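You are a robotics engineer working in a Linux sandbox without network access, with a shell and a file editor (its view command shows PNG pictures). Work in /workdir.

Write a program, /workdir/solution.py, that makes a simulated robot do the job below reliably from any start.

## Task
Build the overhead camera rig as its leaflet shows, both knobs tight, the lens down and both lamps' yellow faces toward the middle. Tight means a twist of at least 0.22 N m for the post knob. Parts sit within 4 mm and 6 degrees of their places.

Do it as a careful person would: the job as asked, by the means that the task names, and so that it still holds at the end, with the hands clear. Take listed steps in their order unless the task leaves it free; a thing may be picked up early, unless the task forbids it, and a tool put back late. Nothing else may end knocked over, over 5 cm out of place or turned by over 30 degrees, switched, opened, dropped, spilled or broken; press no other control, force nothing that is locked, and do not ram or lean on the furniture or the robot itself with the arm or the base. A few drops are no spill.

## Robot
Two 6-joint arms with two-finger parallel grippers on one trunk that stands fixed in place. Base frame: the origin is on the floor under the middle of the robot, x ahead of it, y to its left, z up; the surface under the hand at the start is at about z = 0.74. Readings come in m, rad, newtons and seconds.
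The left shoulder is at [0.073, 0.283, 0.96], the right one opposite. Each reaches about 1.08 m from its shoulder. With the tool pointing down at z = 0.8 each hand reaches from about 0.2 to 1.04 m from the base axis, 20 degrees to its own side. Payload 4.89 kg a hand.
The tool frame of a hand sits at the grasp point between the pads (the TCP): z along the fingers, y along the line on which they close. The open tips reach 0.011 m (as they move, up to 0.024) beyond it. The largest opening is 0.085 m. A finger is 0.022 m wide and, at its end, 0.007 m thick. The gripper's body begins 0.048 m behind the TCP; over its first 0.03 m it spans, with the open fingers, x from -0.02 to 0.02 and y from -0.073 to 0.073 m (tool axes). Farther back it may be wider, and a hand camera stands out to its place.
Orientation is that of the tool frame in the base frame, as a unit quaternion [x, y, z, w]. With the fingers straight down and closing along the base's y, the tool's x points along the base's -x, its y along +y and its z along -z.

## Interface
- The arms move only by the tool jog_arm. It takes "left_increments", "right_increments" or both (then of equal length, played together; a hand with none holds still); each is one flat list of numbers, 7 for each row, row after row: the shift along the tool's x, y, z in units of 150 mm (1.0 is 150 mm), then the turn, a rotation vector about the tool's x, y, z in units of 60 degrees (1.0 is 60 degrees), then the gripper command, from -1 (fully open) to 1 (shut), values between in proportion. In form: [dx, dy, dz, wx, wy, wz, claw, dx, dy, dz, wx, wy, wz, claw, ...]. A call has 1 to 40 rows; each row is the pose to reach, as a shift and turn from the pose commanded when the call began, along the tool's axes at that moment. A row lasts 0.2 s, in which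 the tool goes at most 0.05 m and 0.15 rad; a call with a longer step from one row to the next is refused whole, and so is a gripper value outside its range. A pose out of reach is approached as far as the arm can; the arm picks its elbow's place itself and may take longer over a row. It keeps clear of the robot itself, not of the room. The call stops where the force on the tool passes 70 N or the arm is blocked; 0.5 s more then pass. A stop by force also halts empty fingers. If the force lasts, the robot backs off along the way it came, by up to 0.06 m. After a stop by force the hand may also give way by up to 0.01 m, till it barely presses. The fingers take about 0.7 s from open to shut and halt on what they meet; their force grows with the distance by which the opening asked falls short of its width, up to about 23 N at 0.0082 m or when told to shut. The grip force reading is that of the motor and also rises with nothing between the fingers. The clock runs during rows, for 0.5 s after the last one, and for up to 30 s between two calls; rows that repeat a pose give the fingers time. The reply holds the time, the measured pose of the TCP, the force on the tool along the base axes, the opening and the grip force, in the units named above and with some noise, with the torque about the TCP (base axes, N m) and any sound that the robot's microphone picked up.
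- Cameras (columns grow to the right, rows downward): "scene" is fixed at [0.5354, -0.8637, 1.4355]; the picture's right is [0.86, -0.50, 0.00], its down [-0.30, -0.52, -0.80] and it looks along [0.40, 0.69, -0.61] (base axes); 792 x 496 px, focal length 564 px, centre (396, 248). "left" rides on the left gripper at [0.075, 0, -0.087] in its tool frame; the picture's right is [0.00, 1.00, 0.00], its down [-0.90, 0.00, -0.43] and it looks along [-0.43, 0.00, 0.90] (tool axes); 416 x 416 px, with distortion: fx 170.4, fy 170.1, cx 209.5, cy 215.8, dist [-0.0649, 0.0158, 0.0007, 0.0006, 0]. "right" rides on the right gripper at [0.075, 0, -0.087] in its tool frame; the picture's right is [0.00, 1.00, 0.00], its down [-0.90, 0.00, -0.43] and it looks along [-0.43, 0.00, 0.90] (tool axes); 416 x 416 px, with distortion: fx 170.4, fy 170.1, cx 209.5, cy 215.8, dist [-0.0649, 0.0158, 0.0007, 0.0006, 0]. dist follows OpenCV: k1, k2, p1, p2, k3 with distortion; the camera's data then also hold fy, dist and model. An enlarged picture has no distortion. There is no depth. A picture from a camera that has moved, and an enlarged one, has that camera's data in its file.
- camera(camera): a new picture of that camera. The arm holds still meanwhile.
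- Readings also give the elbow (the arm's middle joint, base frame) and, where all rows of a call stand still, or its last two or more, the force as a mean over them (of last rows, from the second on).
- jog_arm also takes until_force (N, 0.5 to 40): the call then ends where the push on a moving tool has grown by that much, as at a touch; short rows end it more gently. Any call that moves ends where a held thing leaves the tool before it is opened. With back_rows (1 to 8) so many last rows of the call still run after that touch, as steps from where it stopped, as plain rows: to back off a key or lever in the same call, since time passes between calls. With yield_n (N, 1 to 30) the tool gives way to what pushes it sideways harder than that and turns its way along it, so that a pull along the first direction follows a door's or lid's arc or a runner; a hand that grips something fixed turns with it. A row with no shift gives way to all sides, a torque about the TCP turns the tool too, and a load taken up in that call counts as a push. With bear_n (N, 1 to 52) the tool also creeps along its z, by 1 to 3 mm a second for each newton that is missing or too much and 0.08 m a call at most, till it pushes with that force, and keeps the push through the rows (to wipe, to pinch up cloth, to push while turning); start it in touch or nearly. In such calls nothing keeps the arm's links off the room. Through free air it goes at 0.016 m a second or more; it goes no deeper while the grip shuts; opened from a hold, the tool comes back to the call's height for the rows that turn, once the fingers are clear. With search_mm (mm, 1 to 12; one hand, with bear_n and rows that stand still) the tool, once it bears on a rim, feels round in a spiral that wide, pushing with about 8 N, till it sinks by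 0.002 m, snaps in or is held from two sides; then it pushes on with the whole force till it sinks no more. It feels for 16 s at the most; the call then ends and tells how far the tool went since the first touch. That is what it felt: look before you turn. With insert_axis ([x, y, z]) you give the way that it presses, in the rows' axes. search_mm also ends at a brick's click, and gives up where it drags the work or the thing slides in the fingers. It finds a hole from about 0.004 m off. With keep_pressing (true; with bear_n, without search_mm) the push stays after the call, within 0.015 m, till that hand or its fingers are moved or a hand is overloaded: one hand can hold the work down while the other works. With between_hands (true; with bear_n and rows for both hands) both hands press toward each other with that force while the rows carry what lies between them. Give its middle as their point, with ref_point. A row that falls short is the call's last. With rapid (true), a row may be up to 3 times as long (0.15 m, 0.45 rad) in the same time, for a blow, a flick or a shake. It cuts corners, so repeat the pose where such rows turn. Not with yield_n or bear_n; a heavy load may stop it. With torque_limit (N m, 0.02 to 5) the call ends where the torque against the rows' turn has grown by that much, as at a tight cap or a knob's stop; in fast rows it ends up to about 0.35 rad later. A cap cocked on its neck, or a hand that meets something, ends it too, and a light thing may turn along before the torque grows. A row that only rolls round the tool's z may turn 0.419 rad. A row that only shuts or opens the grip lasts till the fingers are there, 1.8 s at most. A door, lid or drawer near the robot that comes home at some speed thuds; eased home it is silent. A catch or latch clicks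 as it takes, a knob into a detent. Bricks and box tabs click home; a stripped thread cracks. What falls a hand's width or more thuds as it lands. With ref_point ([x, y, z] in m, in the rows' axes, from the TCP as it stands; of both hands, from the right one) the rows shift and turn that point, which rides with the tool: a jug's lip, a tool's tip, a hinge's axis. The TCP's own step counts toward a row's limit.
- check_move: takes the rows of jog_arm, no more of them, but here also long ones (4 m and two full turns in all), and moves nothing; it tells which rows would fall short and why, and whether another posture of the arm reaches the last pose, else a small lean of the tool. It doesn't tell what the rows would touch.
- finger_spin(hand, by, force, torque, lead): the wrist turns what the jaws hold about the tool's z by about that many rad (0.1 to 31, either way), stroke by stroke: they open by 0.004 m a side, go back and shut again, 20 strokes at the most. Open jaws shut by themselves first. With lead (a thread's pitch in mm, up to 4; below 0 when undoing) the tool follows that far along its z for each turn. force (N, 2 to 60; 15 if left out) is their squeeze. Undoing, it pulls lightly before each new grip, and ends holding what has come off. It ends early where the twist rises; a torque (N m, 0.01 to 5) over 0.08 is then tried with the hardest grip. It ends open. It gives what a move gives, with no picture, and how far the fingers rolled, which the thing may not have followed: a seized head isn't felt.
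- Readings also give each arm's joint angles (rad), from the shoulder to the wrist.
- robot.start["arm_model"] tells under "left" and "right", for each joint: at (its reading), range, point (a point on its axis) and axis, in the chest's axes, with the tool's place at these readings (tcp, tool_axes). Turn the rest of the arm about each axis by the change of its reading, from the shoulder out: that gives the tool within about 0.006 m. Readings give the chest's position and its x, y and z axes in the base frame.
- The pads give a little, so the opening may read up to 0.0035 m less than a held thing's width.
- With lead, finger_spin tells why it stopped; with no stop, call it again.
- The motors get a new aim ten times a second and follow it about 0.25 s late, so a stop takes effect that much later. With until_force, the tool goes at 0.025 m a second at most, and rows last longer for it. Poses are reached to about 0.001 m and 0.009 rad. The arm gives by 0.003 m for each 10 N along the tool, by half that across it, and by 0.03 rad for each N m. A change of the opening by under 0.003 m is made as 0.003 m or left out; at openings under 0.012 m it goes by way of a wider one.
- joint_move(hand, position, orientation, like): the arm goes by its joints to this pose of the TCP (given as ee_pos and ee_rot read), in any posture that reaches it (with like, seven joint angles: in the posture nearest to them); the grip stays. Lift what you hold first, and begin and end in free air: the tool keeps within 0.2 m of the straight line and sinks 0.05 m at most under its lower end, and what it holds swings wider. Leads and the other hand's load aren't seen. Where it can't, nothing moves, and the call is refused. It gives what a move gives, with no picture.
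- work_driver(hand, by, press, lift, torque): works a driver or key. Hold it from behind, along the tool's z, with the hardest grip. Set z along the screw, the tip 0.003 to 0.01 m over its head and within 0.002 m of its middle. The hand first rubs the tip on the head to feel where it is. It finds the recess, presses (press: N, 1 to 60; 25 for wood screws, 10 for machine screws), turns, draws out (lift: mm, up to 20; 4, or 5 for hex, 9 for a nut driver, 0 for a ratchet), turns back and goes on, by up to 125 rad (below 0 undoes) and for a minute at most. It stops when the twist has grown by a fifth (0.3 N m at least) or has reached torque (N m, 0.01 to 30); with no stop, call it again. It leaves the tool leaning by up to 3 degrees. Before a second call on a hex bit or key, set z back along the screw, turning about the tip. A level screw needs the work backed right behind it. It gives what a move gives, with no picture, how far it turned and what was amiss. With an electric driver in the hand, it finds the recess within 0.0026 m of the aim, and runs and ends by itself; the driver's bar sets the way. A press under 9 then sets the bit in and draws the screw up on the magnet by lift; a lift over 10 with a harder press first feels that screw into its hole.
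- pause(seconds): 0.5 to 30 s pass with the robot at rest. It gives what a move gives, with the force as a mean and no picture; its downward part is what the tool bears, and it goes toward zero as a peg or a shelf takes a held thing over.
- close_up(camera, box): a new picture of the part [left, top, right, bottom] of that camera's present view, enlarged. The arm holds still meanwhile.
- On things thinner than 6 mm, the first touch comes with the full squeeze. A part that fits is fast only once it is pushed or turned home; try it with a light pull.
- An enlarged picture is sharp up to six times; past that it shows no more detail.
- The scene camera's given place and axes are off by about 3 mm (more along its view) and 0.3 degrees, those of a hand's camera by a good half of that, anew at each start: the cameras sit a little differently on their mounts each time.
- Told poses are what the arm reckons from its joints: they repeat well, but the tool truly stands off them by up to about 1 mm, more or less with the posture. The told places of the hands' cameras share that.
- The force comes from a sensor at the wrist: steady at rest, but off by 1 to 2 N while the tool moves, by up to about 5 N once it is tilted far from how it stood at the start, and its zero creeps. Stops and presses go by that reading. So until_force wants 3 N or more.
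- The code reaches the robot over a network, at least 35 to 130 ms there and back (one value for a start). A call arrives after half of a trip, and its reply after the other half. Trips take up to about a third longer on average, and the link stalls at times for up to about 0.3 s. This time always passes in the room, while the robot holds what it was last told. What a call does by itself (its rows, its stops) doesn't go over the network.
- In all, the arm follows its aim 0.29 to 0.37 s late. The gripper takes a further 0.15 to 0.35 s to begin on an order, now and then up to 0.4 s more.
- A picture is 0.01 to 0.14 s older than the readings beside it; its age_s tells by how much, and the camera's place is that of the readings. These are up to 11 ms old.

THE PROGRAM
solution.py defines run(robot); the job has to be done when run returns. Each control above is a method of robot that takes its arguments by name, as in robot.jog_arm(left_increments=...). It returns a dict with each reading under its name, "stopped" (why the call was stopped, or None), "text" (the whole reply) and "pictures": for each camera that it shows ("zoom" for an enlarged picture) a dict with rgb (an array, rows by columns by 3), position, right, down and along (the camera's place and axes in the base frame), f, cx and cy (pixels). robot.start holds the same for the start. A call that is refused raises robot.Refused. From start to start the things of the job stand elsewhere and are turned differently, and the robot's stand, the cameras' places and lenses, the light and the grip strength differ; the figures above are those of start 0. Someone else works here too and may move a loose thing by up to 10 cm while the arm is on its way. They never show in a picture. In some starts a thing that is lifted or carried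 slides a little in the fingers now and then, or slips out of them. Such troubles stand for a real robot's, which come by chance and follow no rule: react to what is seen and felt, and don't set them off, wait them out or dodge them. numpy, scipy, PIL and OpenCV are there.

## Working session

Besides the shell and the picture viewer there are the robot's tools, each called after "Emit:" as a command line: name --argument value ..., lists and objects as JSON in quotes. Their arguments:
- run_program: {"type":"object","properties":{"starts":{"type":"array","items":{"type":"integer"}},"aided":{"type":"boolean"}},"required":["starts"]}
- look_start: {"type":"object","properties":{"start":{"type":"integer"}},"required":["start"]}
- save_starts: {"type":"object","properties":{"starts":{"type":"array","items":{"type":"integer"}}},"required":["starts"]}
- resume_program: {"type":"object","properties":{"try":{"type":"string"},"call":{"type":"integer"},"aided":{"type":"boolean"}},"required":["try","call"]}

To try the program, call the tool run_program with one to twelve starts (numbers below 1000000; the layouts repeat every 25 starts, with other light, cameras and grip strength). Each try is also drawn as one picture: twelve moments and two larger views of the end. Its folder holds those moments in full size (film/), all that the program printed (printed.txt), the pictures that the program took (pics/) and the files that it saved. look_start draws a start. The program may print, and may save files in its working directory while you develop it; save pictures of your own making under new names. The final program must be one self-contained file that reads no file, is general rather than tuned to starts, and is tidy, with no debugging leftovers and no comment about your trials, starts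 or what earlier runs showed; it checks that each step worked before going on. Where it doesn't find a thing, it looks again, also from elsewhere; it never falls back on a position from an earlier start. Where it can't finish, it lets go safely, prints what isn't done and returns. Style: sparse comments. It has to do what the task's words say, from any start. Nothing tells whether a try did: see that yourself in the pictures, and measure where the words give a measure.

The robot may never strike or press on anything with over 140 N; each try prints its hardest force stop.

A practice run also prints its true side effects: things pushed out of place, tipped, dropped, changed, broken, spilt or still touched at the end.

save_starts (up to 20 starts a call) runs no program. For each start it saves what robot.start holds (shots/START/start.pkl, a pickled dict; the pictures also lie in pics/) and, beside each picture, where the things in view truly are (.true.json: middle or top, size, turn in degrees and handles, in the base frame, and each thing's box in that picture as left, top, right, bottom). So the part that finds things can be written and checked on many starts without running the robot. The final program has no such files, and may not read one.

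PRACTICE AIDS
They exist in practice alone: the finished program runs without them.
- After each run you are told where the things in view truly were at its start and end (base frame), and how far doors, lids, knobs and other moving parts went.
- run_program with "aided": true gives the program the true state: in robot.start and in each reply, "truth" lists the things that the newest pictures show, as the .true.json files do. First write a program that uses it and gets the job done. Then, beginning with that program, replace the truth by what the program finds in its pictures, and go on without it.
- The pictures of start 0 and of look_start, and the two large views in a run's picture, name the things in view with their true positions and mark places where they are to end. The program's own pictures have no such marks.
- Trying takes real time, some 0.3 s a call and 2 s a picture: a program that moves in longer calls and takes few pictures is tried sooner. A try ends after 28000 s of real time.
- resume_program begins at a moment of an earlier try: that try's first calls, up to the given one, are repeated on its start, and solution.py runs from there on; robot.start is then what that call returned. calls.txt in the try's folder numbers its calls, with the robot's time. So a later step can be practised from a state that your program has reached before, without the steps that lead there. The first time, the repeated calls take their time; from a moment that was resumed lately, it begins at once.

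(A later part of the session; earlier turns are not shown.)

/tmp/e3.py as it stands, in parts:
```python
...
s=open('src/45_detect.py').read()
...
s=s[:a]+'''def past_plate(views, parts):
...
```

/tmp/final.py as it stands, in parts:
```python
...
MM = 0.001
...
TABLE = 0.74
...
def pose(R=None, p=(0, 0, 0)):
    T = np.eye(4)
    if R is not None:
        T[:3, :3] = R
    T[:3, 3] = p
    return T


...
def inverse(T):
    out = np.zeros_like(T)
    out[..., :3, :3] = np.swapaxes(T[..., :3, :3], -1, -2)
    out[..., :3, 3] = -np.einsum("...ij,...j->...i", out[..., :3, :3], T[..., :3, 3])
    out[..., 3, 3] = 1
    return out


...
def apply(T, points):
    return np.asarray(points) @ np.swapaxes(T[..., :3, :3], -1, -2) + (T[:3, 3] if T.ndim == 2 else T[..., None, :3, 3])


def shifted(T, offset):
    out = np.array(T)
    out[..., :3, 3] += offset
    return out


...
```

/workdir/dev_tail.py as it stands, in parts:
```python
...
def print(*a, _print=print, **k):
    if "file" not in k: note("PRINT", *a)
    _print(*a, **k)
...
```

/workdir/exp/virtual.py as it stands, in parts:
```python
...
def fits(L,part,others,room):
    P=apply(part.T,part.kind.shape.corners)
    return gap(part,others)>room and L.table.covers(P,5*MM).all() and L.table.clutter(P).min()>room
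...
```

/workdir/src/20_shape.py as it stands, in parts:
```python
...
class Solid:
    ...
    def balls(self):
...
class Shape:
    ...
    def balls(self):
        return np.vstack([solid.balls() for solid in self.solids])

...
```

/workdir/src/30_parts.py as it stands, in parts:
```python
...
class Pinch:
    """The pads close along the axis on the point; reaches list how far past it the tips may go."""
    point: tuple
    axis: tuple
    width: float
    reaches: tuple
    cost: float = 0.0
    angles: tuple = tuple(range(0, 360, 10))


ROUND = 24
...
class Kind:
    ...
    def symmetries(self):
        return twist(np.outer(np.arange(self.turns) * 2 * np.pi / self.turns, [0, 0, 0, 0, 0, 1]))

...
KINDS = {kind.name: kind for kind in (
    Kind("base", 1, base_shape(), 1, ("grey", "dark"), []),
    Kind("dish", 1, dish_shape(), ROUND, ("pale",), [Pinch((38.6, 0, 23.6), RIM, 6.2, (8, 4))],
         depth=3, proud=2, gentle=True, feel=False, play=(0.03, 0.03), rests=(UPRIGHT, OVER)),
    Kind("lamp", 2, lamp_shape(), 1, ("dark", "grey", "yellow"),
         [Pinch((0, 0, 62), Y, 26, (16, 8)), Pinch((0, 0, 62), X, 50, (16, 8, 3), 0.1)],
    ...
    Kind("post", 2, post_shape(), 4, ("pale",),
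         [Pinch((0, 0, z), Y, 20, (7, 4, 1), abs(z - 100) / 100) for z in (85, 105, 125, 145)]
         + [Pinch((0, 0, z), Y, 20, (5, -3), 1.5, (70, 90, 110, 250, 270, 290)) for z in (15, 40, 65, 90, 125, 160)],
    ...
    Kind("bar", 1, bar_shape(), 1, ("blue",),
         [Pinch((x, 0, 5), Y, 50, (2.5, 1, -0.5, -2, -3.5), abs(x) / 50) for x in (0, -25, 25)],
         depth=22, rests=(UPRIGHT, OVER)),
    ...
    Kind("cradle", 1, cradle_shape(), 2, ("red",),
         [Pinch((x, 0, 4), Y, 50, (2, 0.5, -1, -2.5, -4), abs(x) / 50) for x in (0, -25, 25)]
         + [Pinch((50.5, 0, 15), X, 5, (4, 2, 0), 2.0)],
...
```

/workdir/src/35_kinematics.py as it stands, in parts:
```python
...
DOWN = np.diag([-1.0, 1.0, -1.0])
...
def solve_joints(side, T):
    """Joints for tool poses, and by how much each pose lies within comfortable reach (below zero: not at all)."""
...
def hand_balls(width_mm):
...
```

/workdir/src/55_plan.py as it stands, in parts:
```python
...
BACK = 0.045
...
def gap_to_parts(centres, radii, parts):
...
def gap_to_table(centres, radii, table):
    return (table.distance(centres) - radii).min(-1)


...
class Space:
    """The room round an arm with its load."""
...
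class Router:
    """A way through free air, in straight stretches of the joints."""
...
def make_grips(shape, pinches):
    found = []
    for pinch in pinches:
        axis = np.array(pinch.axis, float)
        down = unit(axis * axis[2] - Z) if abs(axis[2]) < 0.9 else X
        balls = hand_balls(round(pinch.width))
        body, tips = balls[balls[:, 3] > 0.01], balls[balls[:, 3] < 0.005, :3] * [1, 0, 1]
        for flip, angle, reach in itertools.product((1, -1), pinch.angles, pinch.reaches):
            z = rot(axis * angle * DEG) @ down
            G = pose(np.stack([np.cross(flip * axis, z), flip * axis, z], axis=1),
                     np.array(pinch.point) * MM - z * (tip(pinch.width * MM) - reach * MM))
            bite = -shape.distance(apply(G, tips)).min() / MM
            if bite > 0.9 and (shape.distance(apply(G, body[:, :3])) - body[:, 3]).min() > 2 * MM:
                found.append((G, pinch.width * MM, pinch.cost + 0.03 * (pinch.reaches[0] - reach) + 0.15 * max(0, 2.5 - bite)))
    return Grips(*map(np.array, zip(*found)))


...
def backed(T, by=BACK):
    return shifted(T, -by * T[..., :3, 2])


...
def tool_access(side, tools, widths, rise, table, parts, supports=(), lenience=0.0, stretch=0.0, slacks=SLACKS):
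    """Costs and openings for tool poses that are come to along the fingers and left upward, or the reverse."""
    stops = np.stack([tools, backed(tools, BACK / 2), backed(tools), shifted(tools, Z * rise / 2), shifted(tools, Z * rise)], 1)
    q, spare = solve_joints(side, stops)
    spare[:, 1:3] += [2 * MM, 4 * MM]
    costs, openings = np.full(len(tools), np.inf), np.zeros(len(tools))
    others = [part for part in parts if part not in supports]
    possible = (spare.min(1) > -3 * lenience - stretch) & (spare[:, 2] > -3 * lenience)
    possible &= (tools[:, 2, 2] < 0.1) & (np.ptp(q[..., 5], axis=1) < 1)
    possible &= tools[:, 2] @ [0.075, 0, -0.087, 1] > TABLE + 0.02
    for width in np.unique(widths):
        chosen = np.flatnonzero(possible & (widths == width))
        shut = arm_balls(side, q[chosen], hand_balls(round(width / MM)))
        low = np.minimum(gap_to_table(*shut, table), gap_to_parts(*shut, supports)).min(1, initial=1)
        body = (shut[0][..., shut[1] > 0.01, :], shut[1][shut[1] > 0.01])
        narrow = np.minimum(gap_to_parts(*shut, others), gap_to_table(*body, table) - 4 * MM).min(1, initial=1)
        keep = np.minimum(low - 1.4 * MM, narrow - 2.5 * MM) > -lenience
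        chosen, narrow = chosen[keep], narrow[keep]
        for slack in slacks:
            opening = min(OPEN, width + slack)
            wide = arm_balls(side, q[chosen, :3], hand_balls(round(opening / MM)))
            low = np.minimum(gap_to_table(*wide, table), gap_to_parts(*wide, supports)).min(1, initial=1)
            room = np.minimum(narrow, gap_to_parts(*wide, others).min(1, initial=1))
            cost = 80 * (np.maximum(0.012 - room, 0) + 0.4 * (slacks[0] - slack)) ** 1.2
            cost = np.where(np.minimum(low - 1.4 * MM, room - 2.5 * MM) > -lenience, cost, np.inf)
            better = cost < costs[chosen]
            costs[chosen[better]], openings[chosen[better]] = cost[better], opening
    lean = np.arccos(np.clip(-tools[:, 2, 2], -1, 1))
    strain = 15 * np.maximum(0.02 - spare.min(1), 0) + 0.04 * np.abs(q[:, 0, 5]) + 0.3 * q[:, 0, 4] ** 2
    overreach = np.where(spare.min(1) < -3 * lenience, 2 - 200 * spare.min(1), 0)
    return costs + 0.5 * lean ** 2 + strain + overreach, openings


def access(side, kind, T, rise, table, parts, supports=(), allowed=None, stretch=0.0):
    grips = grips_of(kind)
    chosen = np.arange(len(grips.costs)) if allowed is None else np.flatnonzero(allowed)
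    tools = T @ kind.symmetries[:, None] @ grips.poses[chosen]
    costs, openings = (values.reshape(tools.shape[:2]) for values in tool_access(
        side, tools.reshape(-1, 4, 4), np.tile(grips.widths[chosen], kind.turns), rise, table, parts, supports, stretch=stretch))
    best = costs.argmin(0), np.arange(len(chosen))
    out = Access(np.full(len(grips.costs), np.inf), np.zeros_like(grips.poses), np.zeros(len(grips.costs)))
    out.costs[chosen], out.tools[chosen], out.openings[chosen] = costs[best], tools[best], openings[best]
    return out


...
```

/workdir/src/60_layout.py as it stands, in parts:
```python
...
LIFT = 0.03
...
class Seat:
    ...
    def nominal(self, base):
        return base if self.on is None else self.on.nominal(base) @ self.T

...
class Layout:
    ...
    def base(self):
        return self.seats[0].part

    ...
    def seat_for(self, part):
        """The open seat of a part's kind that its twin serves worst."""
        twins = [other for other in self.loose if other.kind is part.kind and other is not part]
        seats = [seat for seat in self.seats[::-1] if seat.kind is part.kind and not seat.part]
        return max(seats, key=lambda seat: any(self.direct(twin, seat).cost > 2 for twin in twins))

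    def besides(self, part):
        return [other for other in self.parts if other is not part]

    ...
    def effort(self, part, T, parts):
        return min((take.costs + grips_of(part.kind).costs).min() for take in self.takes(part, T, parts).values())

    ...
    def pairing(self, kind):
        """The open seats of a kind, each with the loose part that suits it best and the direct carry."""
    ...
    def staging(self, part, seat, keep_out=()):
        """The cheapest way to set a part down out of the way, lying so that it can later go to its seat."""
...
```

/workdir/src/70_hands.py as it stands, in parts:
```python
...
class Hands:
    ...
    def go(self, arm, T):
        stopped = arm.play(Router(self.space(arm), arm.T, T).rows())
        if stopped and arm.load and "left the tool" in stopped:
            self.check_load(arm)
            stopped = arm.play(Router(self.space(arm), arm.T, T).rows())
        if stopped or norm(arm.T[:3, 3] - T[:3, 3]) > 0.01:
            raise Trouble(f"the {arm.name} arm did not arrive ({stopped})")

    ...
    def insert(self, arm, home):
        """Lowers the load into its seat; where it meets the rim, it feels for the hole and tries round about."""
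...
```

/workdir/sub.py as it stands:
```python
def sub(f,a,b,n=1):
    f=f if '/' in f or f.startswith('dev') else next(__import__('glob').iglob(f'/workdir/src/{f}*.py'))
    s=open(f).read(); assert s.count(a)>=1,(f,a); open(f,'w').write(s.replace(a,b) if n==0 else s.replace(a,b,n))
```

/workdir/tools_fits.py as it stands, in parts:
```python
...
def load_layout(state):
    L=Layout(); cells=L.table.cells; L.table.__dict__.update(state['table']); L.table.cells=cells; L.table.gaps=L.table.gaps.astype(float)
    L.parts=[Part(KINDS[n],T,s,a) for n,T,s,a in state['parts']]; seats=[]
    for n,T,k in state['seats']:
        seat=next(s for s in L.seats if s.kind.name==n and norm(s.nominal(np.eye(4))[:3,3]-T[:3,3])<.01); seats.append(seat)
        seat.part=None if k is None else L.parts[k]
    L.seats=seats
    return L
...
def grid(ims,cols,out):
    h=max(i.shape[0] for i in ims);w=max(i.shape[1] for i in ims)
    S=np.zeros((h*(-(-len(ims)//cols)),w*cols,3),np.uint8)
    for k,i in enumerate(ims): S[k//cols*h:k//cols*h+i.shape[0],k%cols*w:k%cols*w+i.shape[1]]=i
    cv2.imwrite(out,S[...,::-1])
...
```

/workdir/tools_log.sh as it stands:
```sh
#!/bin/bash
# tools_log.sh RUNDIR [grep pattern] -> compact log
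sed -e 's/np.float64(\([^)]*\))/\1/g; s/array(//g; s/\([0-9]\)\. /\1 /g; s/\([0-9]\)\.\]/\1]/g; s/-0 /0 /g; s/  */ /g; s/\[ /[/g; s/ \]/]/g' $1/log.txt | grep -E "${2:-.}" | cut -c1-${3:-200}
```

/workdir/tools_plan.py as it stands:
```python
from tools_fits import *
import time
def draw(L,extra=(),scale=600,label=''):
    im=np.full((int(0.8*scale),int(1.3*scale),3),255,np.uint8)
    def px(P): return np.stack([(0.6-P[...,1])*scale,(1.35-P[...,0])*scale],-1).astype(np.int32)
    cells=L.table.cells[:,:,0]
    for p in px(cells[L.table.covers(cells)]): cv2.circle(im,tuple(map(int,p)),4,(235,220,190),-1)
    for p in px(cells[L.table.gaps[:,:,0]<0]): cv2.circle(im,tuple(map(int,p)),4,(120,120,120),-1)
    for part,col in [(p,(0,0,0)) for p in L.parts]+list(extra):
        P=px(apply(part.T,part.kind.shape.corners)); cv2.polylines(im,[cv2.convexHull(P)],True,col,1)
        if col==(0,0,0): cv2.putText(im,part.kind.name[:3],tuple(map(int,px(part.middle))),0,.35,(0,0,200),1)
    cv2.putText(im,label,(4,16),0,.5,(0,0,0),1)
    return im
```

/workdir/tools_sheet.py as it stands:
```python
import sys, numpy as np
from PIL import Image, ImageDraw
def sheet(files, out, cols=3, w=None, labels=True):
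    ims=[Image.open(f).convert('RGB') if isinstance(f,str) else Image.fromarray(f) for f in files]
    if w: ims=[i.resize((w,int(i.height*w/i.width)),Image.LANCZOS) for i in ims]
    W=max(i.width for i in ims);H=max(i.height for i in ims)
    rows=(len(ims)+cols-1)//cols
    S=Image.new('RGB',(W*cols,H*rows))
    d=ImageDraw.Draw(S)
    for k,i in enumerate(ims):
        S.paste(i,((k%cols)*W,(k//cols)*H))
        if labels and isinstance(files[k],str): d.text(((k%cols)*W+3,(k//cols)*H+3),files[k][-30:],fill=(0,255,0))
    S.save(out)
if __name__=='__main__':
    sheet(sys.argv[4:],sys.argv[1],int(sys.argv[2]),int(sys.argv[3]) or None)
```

```bash
cd /workdir
sed -n '1,146p;177,290p' src/45_detect.py
```

```text
# ---------------------------------------------------------------- finding parts by colour and outline

COLOURS = ("wood", "red", "yellow", "blue", "pale", "grey", "dark")
CELL = 4 * MM
PLATE = 12 * MM
LEVELS = np.array([4, 10, 17, 25, 35, 48, 63, 76]) * MM
AREA = np.array([[0.54, -0.76], [1.34, 0.68]])
EASIEST_FIRST = ("base", "bar", "camera", "dish", "cradle", "knob", "windscreen", "hood", "post", "lamp", "microphone")


def tones(view):
    light = np.log(view.smooth(0.8) + 8)
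    return np.dstack([light[..., 0] - light[..., 1], light[..., 1] - light[..., 2], light[..., 1]])


def wood_tone(views):
    """The commonest warm hue in the pictures, with its usual brightness."""
    pixels = np.vstack([tones(view)[::4, ::4].reshape(-1, 3) for view in views])
    pixels = pixels[(pixels[:, 0] + pixels[:, 1] > 0.38) & (pixels[:, 2] > 3.8)]
    for spread in (0.2, 0.1, 0.05):
        pixels = pixels[norm(pixels[:, :2] - np.median(pixels[:, :2], axis=0)) < spread]
    return np.median(pixels, axis=0)


def colours(view):
    if view.labels is None:
        red, yellow, light = np.moveaxis(tones(view) - view.wood, 2, 0)
        wood = (np.abs(red) < 0.08) & (np.abs(yellow) < 0.11) & (light > -0.9) & (light < 0.45)
        tests = [wood, red > 0.35, yellow > 0.3, red < -0.38, light > -0.05, light > -0.62]
        view.labels = np.select(tests, range(len(tests)), len(tests)).astype(np.uint8)
    return view.labels


def bases_among(parts):
    return [part for part in parts if part.kind.name == "base"]


def past_plate(views, parts):
    """The pictures with the base's plate counted as table, so that what has fallen onto it shows."""
    views = [copy(view) for view in views]
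    for base, view in itertools.product(bases_among(parts), views):
        view.labels = colours(view) * ~(view.mask([base.body], 2) & painted(colours(view), ("grey",)))
        view.floor = base.kind.shape.solids[0]
    return views


def painted(labels, paint):
    return np.array([name in paint for name in COLOURS])[labels]


def gather(view, image, points):
    """Which points lie in the picture, and the image's values there."""
    uv = np.vstack([np.round(view.project(some)).astype(np.int16) for some in np.array_split(points, 1 + len(points) // 30000)])
    inside = np.flatnonzero(view.inside(uv, 0)).astype(np.int32)
    return inside, image[uv[inside, 1], uv[inside, 0]]


class Volume:
    """For cells just above the table: what each picture shows there."""

    def __init__(self, views, table, bases):
        self.axes = [np.arange(low, high, CELL) for low, high in AREA.T]
        cells = np.stack(np.meshgrid(*self.axes, TABLE + LEVELS, indexing="ij"), axis=-1, dtype=np.float32)
        self.floors = [(0.0, table.covers(cells[:, :, 0], 5 * MM))]
        self.floors += [(PLATE, base.kind.shape.distance(apply(inverse(base.T), cells[:, :, 0])) < 5 * MM) for base in bases]
        self.size = cells.shape[:3]
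        self.views = views
        self.pixels = [gather(view, np.arange(view.size.prod(), dtype=np.int32).reshape(view.size[::-1]),
                              cells.reshape(-1, 3)) for view in views]
        self.share = None

    def count(self, known):
        """The share of the pictures that show each colour in a cell, where no known part is in the way."""
        votes = np.zeros((len(COLOURS) + 1, np.prod(self.size)), np.uint8)
        for view, (inside, pixel) in zip(self.views, self.pixels):
            labels = np.where(view.mask(view.blinds + [part.body for part in known], 2), len(COLOURS), colours(view))
            votes[labels.ravel()[pixel], inside] += 1
        seen = votes[:-1].sum(0, np.float32)
        self.share = (votes[:-1] / np.maximum(seen, 1.5)).reshape(-1, *self.size)
        self.share[0][seen.reshape(self.size) == 0] = 0.2

    def mean(self, cube, probes, yaw, spots):
        offset = np.round(apply(flat(0, 0, 0, yaw), probes)[:, :2] / CELL).astype(int)
        i, j = (np.clip(spots[:, None, k] + offset[:, k], 0, self.size[k] - 1) for k in (0, 1))
        return cube[i, j, np.searchsorted(LEVELS, probes[:, 2] - 1e-6)].mean(1)

    def propose(self, kind, rest, height, area):
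        """Poses at which the part's colours fill its body and the table shows round it."""
        T = shifted(kind.resting(rest), Z * height)
        reach = np.abs(apply(T, kind.shape.corners)[:, :2]).max(0) + 14 * MM
        probes = np.stack(np.meshgrid(*[np.arange(-r, r, 2 * MM) for r in reach], LEVELS, indexing="ij"), axis=-1)
        local = apply(inverse(T), probes)
        gap = kind.shape.distance(local)
        under = np.minimum.accumulate(gap[..., ::-1], axis=2)[..., ::-1]
        shuffled = np.random.default_rng(0).permutation
        outer = shuffled(probes[(under > 7 * MM) & (under < 12 * MM)])[:60]
        zones = [(sum(self.share[COLOURS.index(name)] for name in paint),
                  shuffled(probes[(gap < -1.5 * MM) & (local[..., 2] > low * MM) & (local[..., 2] < high * MM)])[:60])
                 for paint, low, high in kind.zones or [(kind.paint, 0, 200)]]
        free = np.minimum(self.share[0] * 2.5, 1)
        near = ndimage.maximum_filter(zones[0][0].max(2), 13) > 0.5
        spots = np.argwhere(near & area)
        whole = 2 * np.pi if kind.zones else np.pi
        yaws = [0.0] if kind.turns > 4 and abs(T[2, 2]) > 0.9 else np.arange(0, whole, 9 * MM / norm(reach))
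        best, turn = np.zeros((2, *self.size[:2]))
        for yaw in yaws:
            at = spots[self.mean(zones[0][0], zones[0][1][:8], yaw, spots) > 0.35]
            filled = np.prod([self.mean(*zone, yaw, at) for zone in zones], axis=0) ** (2 / len(zones))
            score = filled * self.mean(free, outer, yaw, at)
            better = score > best[tuple(at.T)]
            best[tuple(at[better].T)], turn[tuple(at[better].T)] = score[better], yaw
        tops = np.argwhere((best == ndimage.maximum_filter(best, 9)) & (best > max(0.05, 0.3 * best.max())))
        tops = tops[np.argsort(-best[tuple(tops.T)])[:8]]
        return [flat(self.axes[0][i], self.axes[1][j], TABLE, turn[i, j]) @ T for i, j in tops]


def views_of(kind, T, views, most=6):
    """The pictures that show the most of a part."""
    points = apply(T, kind.shape.balls[:, :3])
    shown = [np.mean(view.inside(view.project(points), 6) & ~view.hidden(points))
             / norm(points.mean(0) - view.eye) for view in views]
    return [views[k] for k in np.argsort(shown)[::-1][:most] if shown[k] > 0.25 * max(shown)]


def colour_match(kind, T, views, others=()):
    """How well the part's paint fills its outline and ends there, and how well its marks show (-1 to 1)."""
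    fill, rim, marks = np.zeros(2), np.zeros(2), np.zeros(2)
    for view in views:
        labels = colours(view)
        paint = painted(labels, kind.paint)
        shown = ~view.mask([*view.blinds, *others], 1)
        grow = max(1, round(1.5 * MM * view.f[0] / norm(apply(T, kind.middle) - view.eye)))
        body = [(kind.shape, T)]
        inner, outer = view.mask(body) & shown, view.mask(body, 4 * grow) & ~view.mask(body, grow) & shown
        fill += np.sum(paint[inner] + 0.5 * (~paint[inner] & (labels[inner] > 0))), inner.sum()
        rim += np.sum((labels[outer] == 0) + 0.6 * (~paint[outer] & (labels[outer] > 0))), outer.sum()
        for colour, points in kind.marks:
            points = points[~kind.shape.hides(apply(inverse(T), view.eye), points, 0.0)]
            points = apply(T, points)
            label = gather(view, labels, points[~view.hidden(points, others)])[1]
            marks += np.sum(np.where(label == COLOURS.index(colour), 1, -1)), len(label)
    return fill[0] / (fill[1] + 1), rim[0] / (rim[1] + 1), marks[0] / (marks[1] + 6)


def fit_leaning(kind, T, views, others):
    """Fits a part that may lie any way on others, by ever smaller random moves from a pose."""
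    chance, shape = np.random.default_rng(0), kind.shape
    probes = kind.middle + 0.92 * (chance.permutation(shape.corners)[:80] - kind.middle)
    paints = [np.where(view.mask([*view.blinds, *others]), 0.6, painted(colours(view), kind.paint)).astype(np.float32) for view in views]
    sizes = np.repeat([7 * MM, min(0.4, 0.014 / norm(shape.bounds[1] - kind.middle))], 3)
    for size in 0.8 ** np.arange(10):
        frame = pose(None, apply(T, kind.middle))
        poses = frame @ twist(np.vstack([np.zeros(6), chance.normal(0, size * sizes, (500, 6))])) @ inverse(frame) @ T
        low = apply(poses, shape.corners)[..., 2].min(1) - TABLE
        poses[:, 2, 3] += np.clip(low, 0, 0.025) - low
        votes, fill = np.zeros((2, len(poses)))
        for view, paint in zip(views, paints):
            pixels = size * 3 * MM * view.f[0] / norm(frame[:3, 3] - view.eye)
            votes += edge_votes(view, poses, *visible_edges(shape, T, view, others, most=80), np.clip(round(pixels), 1, 6))
            fill += sample(paint, view.project(apply(poses, probes))).mean(1)
        T = poses[np.argmax(votes * fill ** 6)]
    part = rated(kind, refine_edges(shape, T, views, frame, [4 * MM] * 3 + [0.1] * 3, others), views, others)
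    part.askew = True
    return part


def overlap(a, b):
    return any(other.kind.shape.distance(apply(inverse(other.T) @ one.T, one.kind.shape.balls[:, :3])).min() < -2 * MM
               for one, other in ((a, b), (b, a)))


def detect(views, table, wanted, known, toppled=False):
    """The best matches for a list of kinds, clear of the known parts and of each other."""
    views = past_plate(views, known)
    volume = Volume(views, table, bases_among(known))
    taken, missing = [], list(wanted)
    for least in (0.4, 0.22):
        for kind in [KINDS[name] for name in EASIEST_FIRST if KINDS[name] in missing]:
            volume.count(known + taken)
            others = [part.body for part in known + taken]
            guesses = []
            for rest, floor in itertools.product(kind.rests if toppled else kind.rests[:1], volume.floors):
                poses = [(T, views_of(kind, T, views)) for T in volume.propose(kind, rest, *floor)]
                matches = [(np.prod(colour_match(kind, T, best, others)[:2]), T, best) for T, best in poses]
                guesses += sorted(matches, key=lambda guess: -guess[0])[:8 if rest is kind.rests[0] else 3]
            found = []
            for match, T, best in sorted(guesses, key=lambda guess: -guess[0]):
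                sure = [part for part in found if part.score > 0.45]
                if match < 0.25 or (len(sure) >= missing.count(kind) and not toppled):
                    break
                if toppled or not any(overlap(Part(kind, T), other) for other in sure):
                    found.append(fit_resting(kind, T, best, others)[0])
            if toppled and sum(part.score > 0.5 for part in found) < missing.count(kind):
                for _, T, best in sorted(guesses, key=lambda guess: -guess[0])[:6]:
                    found.append(fit_leaning(kind, T, best, others))
                    found[-1].score *= 0.85
            for part in sorted(found, key=lambda part: -part.score):
                if kind in missing and part.score > least and not any(overlap(part, other) for other in known + taken):
                    taken.append(part)
                    missing.remove(kind)
    return taken


class Table:
    """The top's outline, and how far each place lies from the things on it that are no parts of the rig."""
    STEP = 10 * MM

    def __init__(self):
        axes = [np.arange(low, high, self.STEP) for low, high in AREA.T] + [TABLE + np.arange(0.005, 0.34, self.STEP)]
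        self.cells = np.stack(np.meshgrid(*axes, indexing="ij"), axis=-1)
        self.gaps = np.ones(self.cells.shape[:3])
        self.front, self.back = AREA[:, 0]
        self.sides = None

    def map_outline(self, views):
        floor = self.cells[:, :, 0].reshape(-1, 3) * [1, 1, 0] + Z * TABLE
        wood, seen = np.zeros((2, len(floor)))
        for view in views:
            inside, label = gather(view, np.where(view.mask(view.blinds, 2), -1, colours(view).astype(int)), floor)
            wood[inside] += label == 0
            seen[inside] += label >= 0
        top = ndimage.binary_opening((wood > 0.7 * seen).reshape(self.cells.shape[:2]), np.ones((4, 4)))
        corners = floor[top.ravel(), :2]
        self.sides = ConvexHull(corners).equations
        self.front, self.back = np.percentile(corners[:, 0], [0.5, 99.5]) + [-self.STEP, self.STEP]

    def inside(self, points):
        return self.STEP / 2 - (points[..., :2] @ self.sides[:, :2].T + self.sides[:, 2]).max(-1)

    def covers(self, points, margin=0.0):
        return self.inside(points) > margin

    def map_clutter(self, views, parts):
        points = self.cells.reshape(-1, 3)
        wood, other = np.zeros((2, len(points)))
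        for view in views:
            masked = view.mask(view.blinds + [part.body for part in parts], 4)
            inside, label = gather(view, np.where(masked, -1, colours(view).astype(int)), points)
            wood[inside] += label == 0
            other[inside] += label > 0
        wood, other = wood.reshape(self.gaps.shape), other.reshape(self.gaps.shape)
        foot = (other[..., 0] >= 2) & (wood[..., 0] < 0.25 * other[..., 0]) & self.covers(self.cells[:, :, 0], self.STEP)
        foot = ndimage.binary_opening(foot, np.ones((2, 2)))
        solid = np.logical_and.accumulate(wood < 0.25 * other + 0.1, axis=2) & foot[..., None]
        solid[..., 8:] = ndimage.binary_opening(solid[..., 8:], np.ones((3, 3, 1)))
        solid[..., :4] |= ndimage.binary_dilation(foot)[..., None]
        self.gaps = (ndimage.distance_transform_edt(~solid) - 0.7) * self.STEP if solid.any() else np.ones(solid.shape)

    def clutter(self, points):
        index = (points - self.cells[0, 0, 0]) / self.STEP
        above = np.maximum(points[..., 2] - self.cells[0, 0, -1, 2], 0)
        return ndimage.map_coordinates(self.gaps, np.moveaxis(index, -1, 0), order=1, mode="nearest") + above / 2

    def distance(self, points):
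        """To the top, which may be thick, to the wall behind it and to the clutter."""
        ahead, above = self.front - points[..., 0], points[..., 2] - TABLE
        top = np.hypot(np.maximum(ahead, 0), np.maximum(above, 0)) + np.minimum(np.maximum(ahead, above), 0)
        return np.minimum(np.minimum(top, self.back - points[..., 0]), self.clutter(points))
```

```bash
cd /workdir; cat > /tmp/ed.py <<'EOF'
import sys; sys.path.insert(0,'/workdir')
from sub import sub
sub('30','''    """The pads close along the axis on the point; reaches list how far past it the tips may go."""''','''    """The pads close along the axis on the point; reaches list how far past it the tips may go, a safe one how far they should."""''')
sub('30','''    angles: tuple = tuple(range(0, 360, 10))
''','''    angles: tuple = tuple(range(0, 360, 10))
    safe: float = -np.inf
''')
sub('30','[Pinch((0, 0, z), Y, 20, (7, 4, 1), abs(z - 100) / 100) for z in (85, 105, 125, 145)]','[Pinch((0, 0, z), Y, 20, (9.5, 8.4, 7.3, 6.2, 4, 1), abs(z - 100) / 100, safe=7.3) for z in (85, 105, 125, 145)]')
sub('30','[Pinch((x, 0, 5), Y, 50, (2.5, 1, -0.5, -2, -3.5), abs(x) / 50) for x in (0, -25, 25)]','[Pinch((x, 0, 5), Y, 50, (4.6, 3.4, 2, 0.5, -1.2, -3.5), abs(x) / 50, safe=4) for x in (0, -25, 25)]')
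sub('30','[Pinch((x, 0, 4), Y, 50, (2, 0.5, -1, -2.5, -4), abs(x) / 50) for x in (0, -25, 25)]','[Pinch((x, 0, 4), Y, 50, (3.6, 2.4, 1, -0.6, -2.5, -4), abs(x) / 50, safe=2.4) for x in (0, -25, 25)]')
sub('55','''                found.append((G, pinch.width * MM, pinch.cost + 0.03 * (pinch.reaches[0] - reach) + 0.15 * max(0, 2.5 - bite)))''',
'''                shallow = 0.03 * (pinch.reaches[0] - reach) + 0.12 * max(0, pinch.safe - reach) + 0.15 * max(0, 2.5 - bite)
                found.append((G, pinch.width * MM, pinch.cost + shallow))''')
sub('55','''        low = np.minimum(gap_to_table(*shut, table), gap_to_parts(*shut, supports)).min(1, initial=1)
''','''        low = over(shut)
''')
sub('55','''            low = np.minimum(gap_to_table(*wide, table), gap_to_parts(*wide, supports)).min(1, initial=1)
''','')
sub('55','''        low = over(shut)
''','')
sub('55','keep = np.minimum(low - 1.4 * MM, narrow - 2.5 * MM) > -lenience','keep = np.minimum(headroom(shut), narrow - 2.5 * MM) > -lenience')
sub('55','np.where(np.minimum(low - 1.4 * MM, room - 2.5 * MM) > -lenience','np.where(np.minimum(headroom(wide), room - 2.5 * MM) > -lenience')
sub('55','''    stops = np.stack([tools, backed(tools, BACK / 2)''','''    def headroom(hand):
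        return np.minimum(gap_to_table(*hand, table) - 0.2 * MM, gap_to_parts(*hand, supports) - 1.4 * MM).min(1, initial=1)

    stops = np.stack([tools, backed(tools, BACK / 2)''')
sub('55','''    tools = T @ kind.symmetries[:, None] @ grips.poses[chosen]
''','''    tools = T @ kind.symmetries[:, None] @ grips.poses[chosen]
    afloat = apply(T, kind.shape.corners)[:, 2].min() - TABLE
    level = shifted(tools, -Z * afloat * (abs(afloat) < 3 * MM))
''')
sub('55','side, tools.reshape(-1, 4, 4), np.tile(grips.widths[chosen], kind.turns)','side, level.reshape(-1, 4, 4), np.tile(grips.widths[chosen], kind.turns)')
EOF
python3 /tmp/ed.py
cat > /tmp/p.py <<'EOF'
import sys; sys.path.insert(0,'/workdir')
from tools_plan import *
D=pickle.load(open('/workdir/runs/034_start78/fits.pkl','rb'))
k=max(c for c in D['states'] if c<345); L=load_layout(D['states'][k])
seat,part,carry=L.pairing(KINDS['post'])[0]
print(k,carry.cost,carry.side,part.middle,seat.nominal(L.base.T)[:3,3])
class A: pass
def mk(side,T,w,load=None,held=None):
    a=A(); a.side=side; a.load=load; a.held=held; a.joints=solve_joints(side,T)[0]; b=hand_balls(w)
    a.balls=b if load is None else np.vstack([b,np.c_[apply(held,load.kind.shape.balls[:,:3]),load.kind.shape.balls[:,3]]]); return a
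held=inverse(carry.take)@part.T
arm=mk(carry.side,carry.take,20,part,held); other=mk(-carry.side,pose(DOWN,(0.44,-carry.side*.6,1.06)),60)
rows=Router(Space(arm,L.table,L.besides(part),other),shifted(carry.take,Z*LIFT),shifted(carry.put,Z*.069)).rows()
for i,T in enumerate(rows): P=T@held; print(i+1,np.round(apply(P,part.kind.middle)*1000),np.round(P[:3,2],2)) if i%2==0 else 0
EOF
python3 /tmp/p.py
```

```text
331 1.082017177261064 1 [0.82 0.26 0.75] [ 0.83 -0.21  0.75]
1 [828. 247. 797.] [ 1.   -0.02  0.06]
3 [857. 202. 846.] [ 0.97 -0.09  0.22]
5 [878. 156. 900.] [ 0.92 -0.15  0.37]
7 [889. 115. 950.] [ 0.85 -0.19  0.48]
9 [ 894.   76. 1000.] [ 0.78 -0.22  0.59]
11 [ 892.   33. 1060.] [ 0.68 -0.23  0.69]
13 [ 892.   33. 1060.] [ 0.68 -0.23  0.69]
15 [ 910.  -35. 1023.] [ 0.54 -0.23  0.81]
17 [ 907. -105.  987.] [ 0.36 -0.19  0.91]
19 [ 880. -167.  952.] [ 0.18 -0.11  0.98]
21 [ 846. -203.  926.] [ 0.05 -0.03  1.  ]
23 [ 829. -215.  916.] [-0. -0.  1.]
```

```bash
cd /workdir; cat > /tmp/p.py <<'EOF'
import sys; sys.path.insert(0,'/workdir')
from tools_plan import *
import dev_common as C
D=pickle.load(open('/workdir/runs/034_start79/fits.pkl','rb'))
ks=[c for c in sorted(D['states']) if c>=715]; print(ks); ims=[]
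for k in (ks[0],ks[-1]):
    L=load_layout(D['states'][k]); cam=next((p for p in L.parts if p.kind.name=='camera'),None)
    print(k,np.round(cam.middle*1000),np.round(cam.T[:3,:3].T,2).tolist(),cam.askew,'effort',L.effort(cam,cam.T,L.besides(cam)),L.effort(cam,cam.T,[]))
    t=time.time(); s=L.staging(cam,L.seat_for(cam)); print('staging',s.cost,len(s.carries),round(time.time()-t))
    ims.append(draw(L,scale=450))
grid(ims,2,'/tmp/o.png')
EOF
python3 /tmp/p.py; cat exp/rests.py | cut -c1-200; ./tools_log.sh runs/034_start79 . 200 | grep -B6 -A3 "fingers met" | cut -c1-150
```

```text
[720, 746, 800, 846, 892, 938]
720 [ 951. -342.  767.] [[-0.73, 0.68, 0.0], [-0.0, -0.0, 1.0], [0.68, 0.73, 0.0]] False effort inf inf
staging inf 0 0
938 [ 921. -315.  767.] [[0.58, -0.81, -0.0], [0.0, 0.0, -1.0], [0.81, 0.58, 0.0]] False effort inf 0.6281439305124282
staging inf 0 0
"""for each kind and rest: can it be brought to its seat, at random places of a real mid-job state"""
import sys; sys.path.insert(0,'/workdir')
from tools_plan import *
import dev_common as C, time
from tools_fits import load_run
rng=np.random.default_rng(int(sys.argv[1])); N=int(sys.argv[2])
states=[]
for s in (1,2,3,6,7,9,11):
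    states+=list(pickle.load(open(f'/workdir/runs/031_start{s}/fits.pkl','rb'))['states'].values())
def fits(L,part,others,room):
    P=apply(part.T,part.kind.shape.corners)
    return gap_between(part,others)>room and L.table.covers(P,5*MM).all() and L.table.clutter(P).min()>room
for name in sys.argv[3].split(','):
    kind=KINDS[name]; idx=list(KINDS).index(name)
    good=[st for st in states if len(st['parts'])==15 and all((k is not None)==(list(KINDS).index(n)<idx) for n,T,k in st['seats'])]
    for r,rest in enumerate(kind.rests):
        out=''; t=time.time()
        for n in range(N):
            L=load_layout(good[rng.integers(len(good))]); part=next(p for p in L.loose if p.kind is kind); home=part.middle.copy()
            while True:
                part.T=flat(*(home[:2]+rng.normal(0,.05,2)),TABLE,rng.uniform(0,7))@kind.resting(rest)
                if fits(L,part,L.besides(part),0.002): break
            word=''
            for _ in range(4):
                seat=L.seat_for(part); carry=L.direct(part,seat)
                if carry.cost<3: word+='.'; break
                moved,st=part,L.staging(part,seat)
                if not st.carries: moved,st=L.clearing(part)
                if not st.carries: word+='X' if not np.isfinite(carry.cost) else 'm'; break
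                word+='c' if moved is not part else 'P' if len(st.carries)==2 else 's'; moved.T=st.place
            else: word+='X'
            out+=' '+word
        print(name,r,out,f'{time.time()-t:.0f}s',flush=True)
[394] fixed post 0.65 812 [0.2 -0.2 0.9 1.3 1.4 2.3] [0 0.2 0.1]
[394] VERIFY post 0.65 [0.2 -0.2 0.9] 0.2
[394] MOUNT post 0.92 1 lean [30, 60] t 710.3
[400] fixed base 0.64 735 [0.5 0.2 -0.3 0.4 -5.2 1.8] [0.1 0 0.1]
[404] loose post [0.49, 0.46] [-0.1 -0.1 -0.2 0 0 -0.1]
[406] last 0.22 368
[409] PRINT Trouble: the fingers met something
[454] gone post 0.02
[454] base seen 0.57 [-1.3 -0.8 0.7 0 0 1.2]
[454] rough [('post', 0.55, [803.2, 185.2, 748]), [-1., 0., -0]))]
```

View /tmp/o.png

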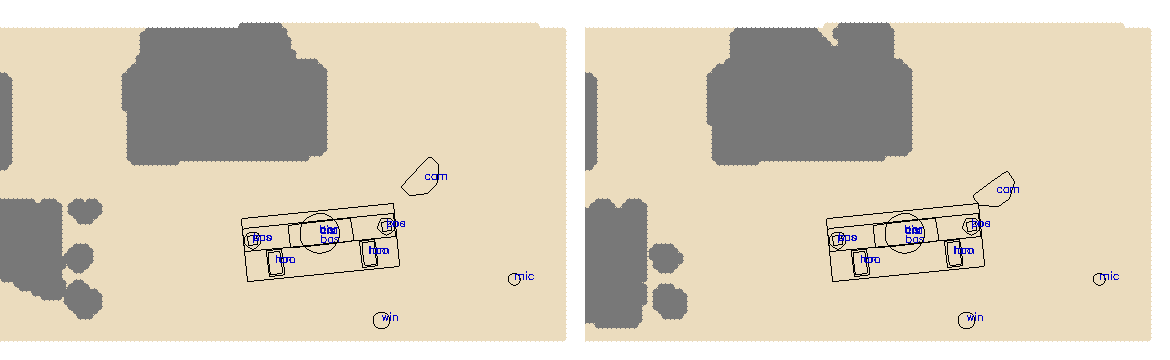

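```bash
cd /workdir
sed -n '60,90p' dev_tail.py | cut -c1-220; sed -n '1,45p' tools_fits.py | cut -c1-220; cat exp/drop.py | cut -c1-200
```

```text
def _tab(self, *a):
    views = _table(self, *a)
    SURVEYS.append([_pack(v) for v in views])
    return views
Job.pictures_of_table = _tab
_round = Job.pictures_round
def _rnd(self, *a):
    views = _round(self, *a)
    SURVEYS[-1] += [_pack(v) for v in views]
    return views
Job.pictures_round = _rnd
_run = run
def run(robot):
    try:
        _run(robot)
    except BaseException:
        note(traceback.format_exc()[-900:]); print("CRASH")
    finally:
        pickle.dump(dict(fits=LOG, views=VIEWS, states=STATES, surveys=SURVEYS), open("fits.pkl", "wb"))
        note("cpu", time.process_time(), "rss", resource.getrusage(0).ru_maxrss // 1024)
"""python tools_fits.py RUNDIR out.png [calls...]  -> sheet of logged fits (call = its last picture; suffix r = raw, p = prior)"""
import sys
from dev_common import *
def load_run(folder):
    D=pickle.load(open(folder+'/fits.pkl','rb'))
    files=sorted(glob.glob(folder+'/pics/*_zoom.png'),key=lambda f:int(f.split('/')[-1].split('_')[0]))
    class Lazy(dict):
        def __missing__(self,n):
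            d=D['views'][n]; v=View.__new__(View); v.__dict__.update(d); v.rgb=cv2.imdecode(d['rgb'],1) if 'rgb' in d else cv2.imread(files[d['index']])[...,::-1].copy(); v.labels=None; v.floor=None
            v.blinds=[(hand_shape(round(v.width)),v.tool)]; self[n]=v; return v
    D['view']=Lazy()
    for e in D['fits']:
        e['shape']=KINDS[e['kind']].shape; e['bodies']=[(KINDS[n].shape,U) for n,U in e['others'] if n]
    return D
def load_layout(state):
    L=Layout(); cells=L.table.cells; L.table.__dict__.update(state['table']); L.table.cells=cells; L.table.gaps=L.table.gaps.astype(float)
    L.parts=[Part(KINDS[n],T,s,a) for n,T,s,a in state['parts']]; seats=[]
    for n,T,k in state['seats']:
        seat=next(s for s in L.seats if s.kind.name==n and norm(s.nominal(np.eye(4))[:3,3]-T[:3,3])<.01); seats.append(seat)
        seat.part=None if k is None else L.parts[k]
    L.seats=seats
    return L
def show(v,e,size=620,raw=False,T=None):
    scale=size/v.size[0]
    im=cv2.resize((255*(v.rgb/255.)**0.7).astype(np.uint8),None,fx=scale,fy=scale,interpolation=cv2.INTER_CUBIC)
    if not raw:
        T=e['fit'] if T is None else T
        P,t=visible_edges(e['shape'],T,v,e['bodies'])
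        if len(P):
            uv,n=project_edges(v,T,P,t);o,w=match_edges(v,uv,n,1.0)
            for (a,b),ww in zip((uv+.5)*scale-.5,w): cv2.circle(im,(int(round(a*8)),int(round(b*8))),6,(0,255,0) if ww>.4 else (255,0,255),-1,cv2.LINE_AA,3)
    label=f"{v.number} {e['why']} {e['kind']} {e['score']:.2f}" if e else str(v.number)
    cv2.putText(im,label,(4,16),0,.5,(255,255,255),3);cv2.putText(im,label,(4,16),0,.5,(0,0,0),1)
    return im
def grid(ims,cols,out):
    h=max(i.shape[0] for i in ims);w=max(i.shape[1] for i in ims)
    S=np.zeros((h*(-(-len(ims)//cols)),w*cols,3),np.uint8)
    for k,i in enumerate(ims): S[k//cols*h:k//cols*h+i.shape[0],k%cols*w:k%cols*w+i.shape[1]]=i
    cv2.imwrite(out,S[...,::-1])
if __name__=='__main__':
    import os
    if os.path.exists(sys.argv[2]): os.remove(sys.argv[2])
    items=[]; runs={}
    for a in sys.argv[3:]:
        folder=sys.argv[1]

# dev: lets go of each part once, early in its carry
DROPPED = set()
_bring = Job.bring
_chance = np.random.default_rng(int(time.time()) % 100000)
def _br(self, arm, T, height, support=None):
    part = arm.load
    if support is not None and part.kind.name not in DROPPED and part.kind.name in DROP_KINDS:
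        DROPPED.add(part.kind.name)
        cost, U, opening = self.way_to_put(arm, T, height, support)
        rows = Router(self.space(arm), arm.T, shifted(U, Z * (height + 0.02)) @ inverse(arm.held)).rows()
        n = int(_chance.integers(2, 5))
        arm.play(rows[:n])
        U = arm.T @ arm.held
        note("DROP", part.kind.name, n, "low", round((outline_of(Part(part.kind, U))[:, 2].min() - TABLE) * 1000), U[:3, 3] * 1000)
        arm.claw = float(np.clip(1 - 2 * (arm.width + 0.012) / OPEN, -1, 1))
        arm.play([arm.T] * 3 + [shifted(arm.T, Z * 0.01)] + [shifted(arm.T, Z * 0.03)] * 3)
        arm.grip()
        self.check_load(arm)
    return _bring(self, arm, T, height, support)
Job.bring = _br
DROP_KINDS = set(KINDS)
```

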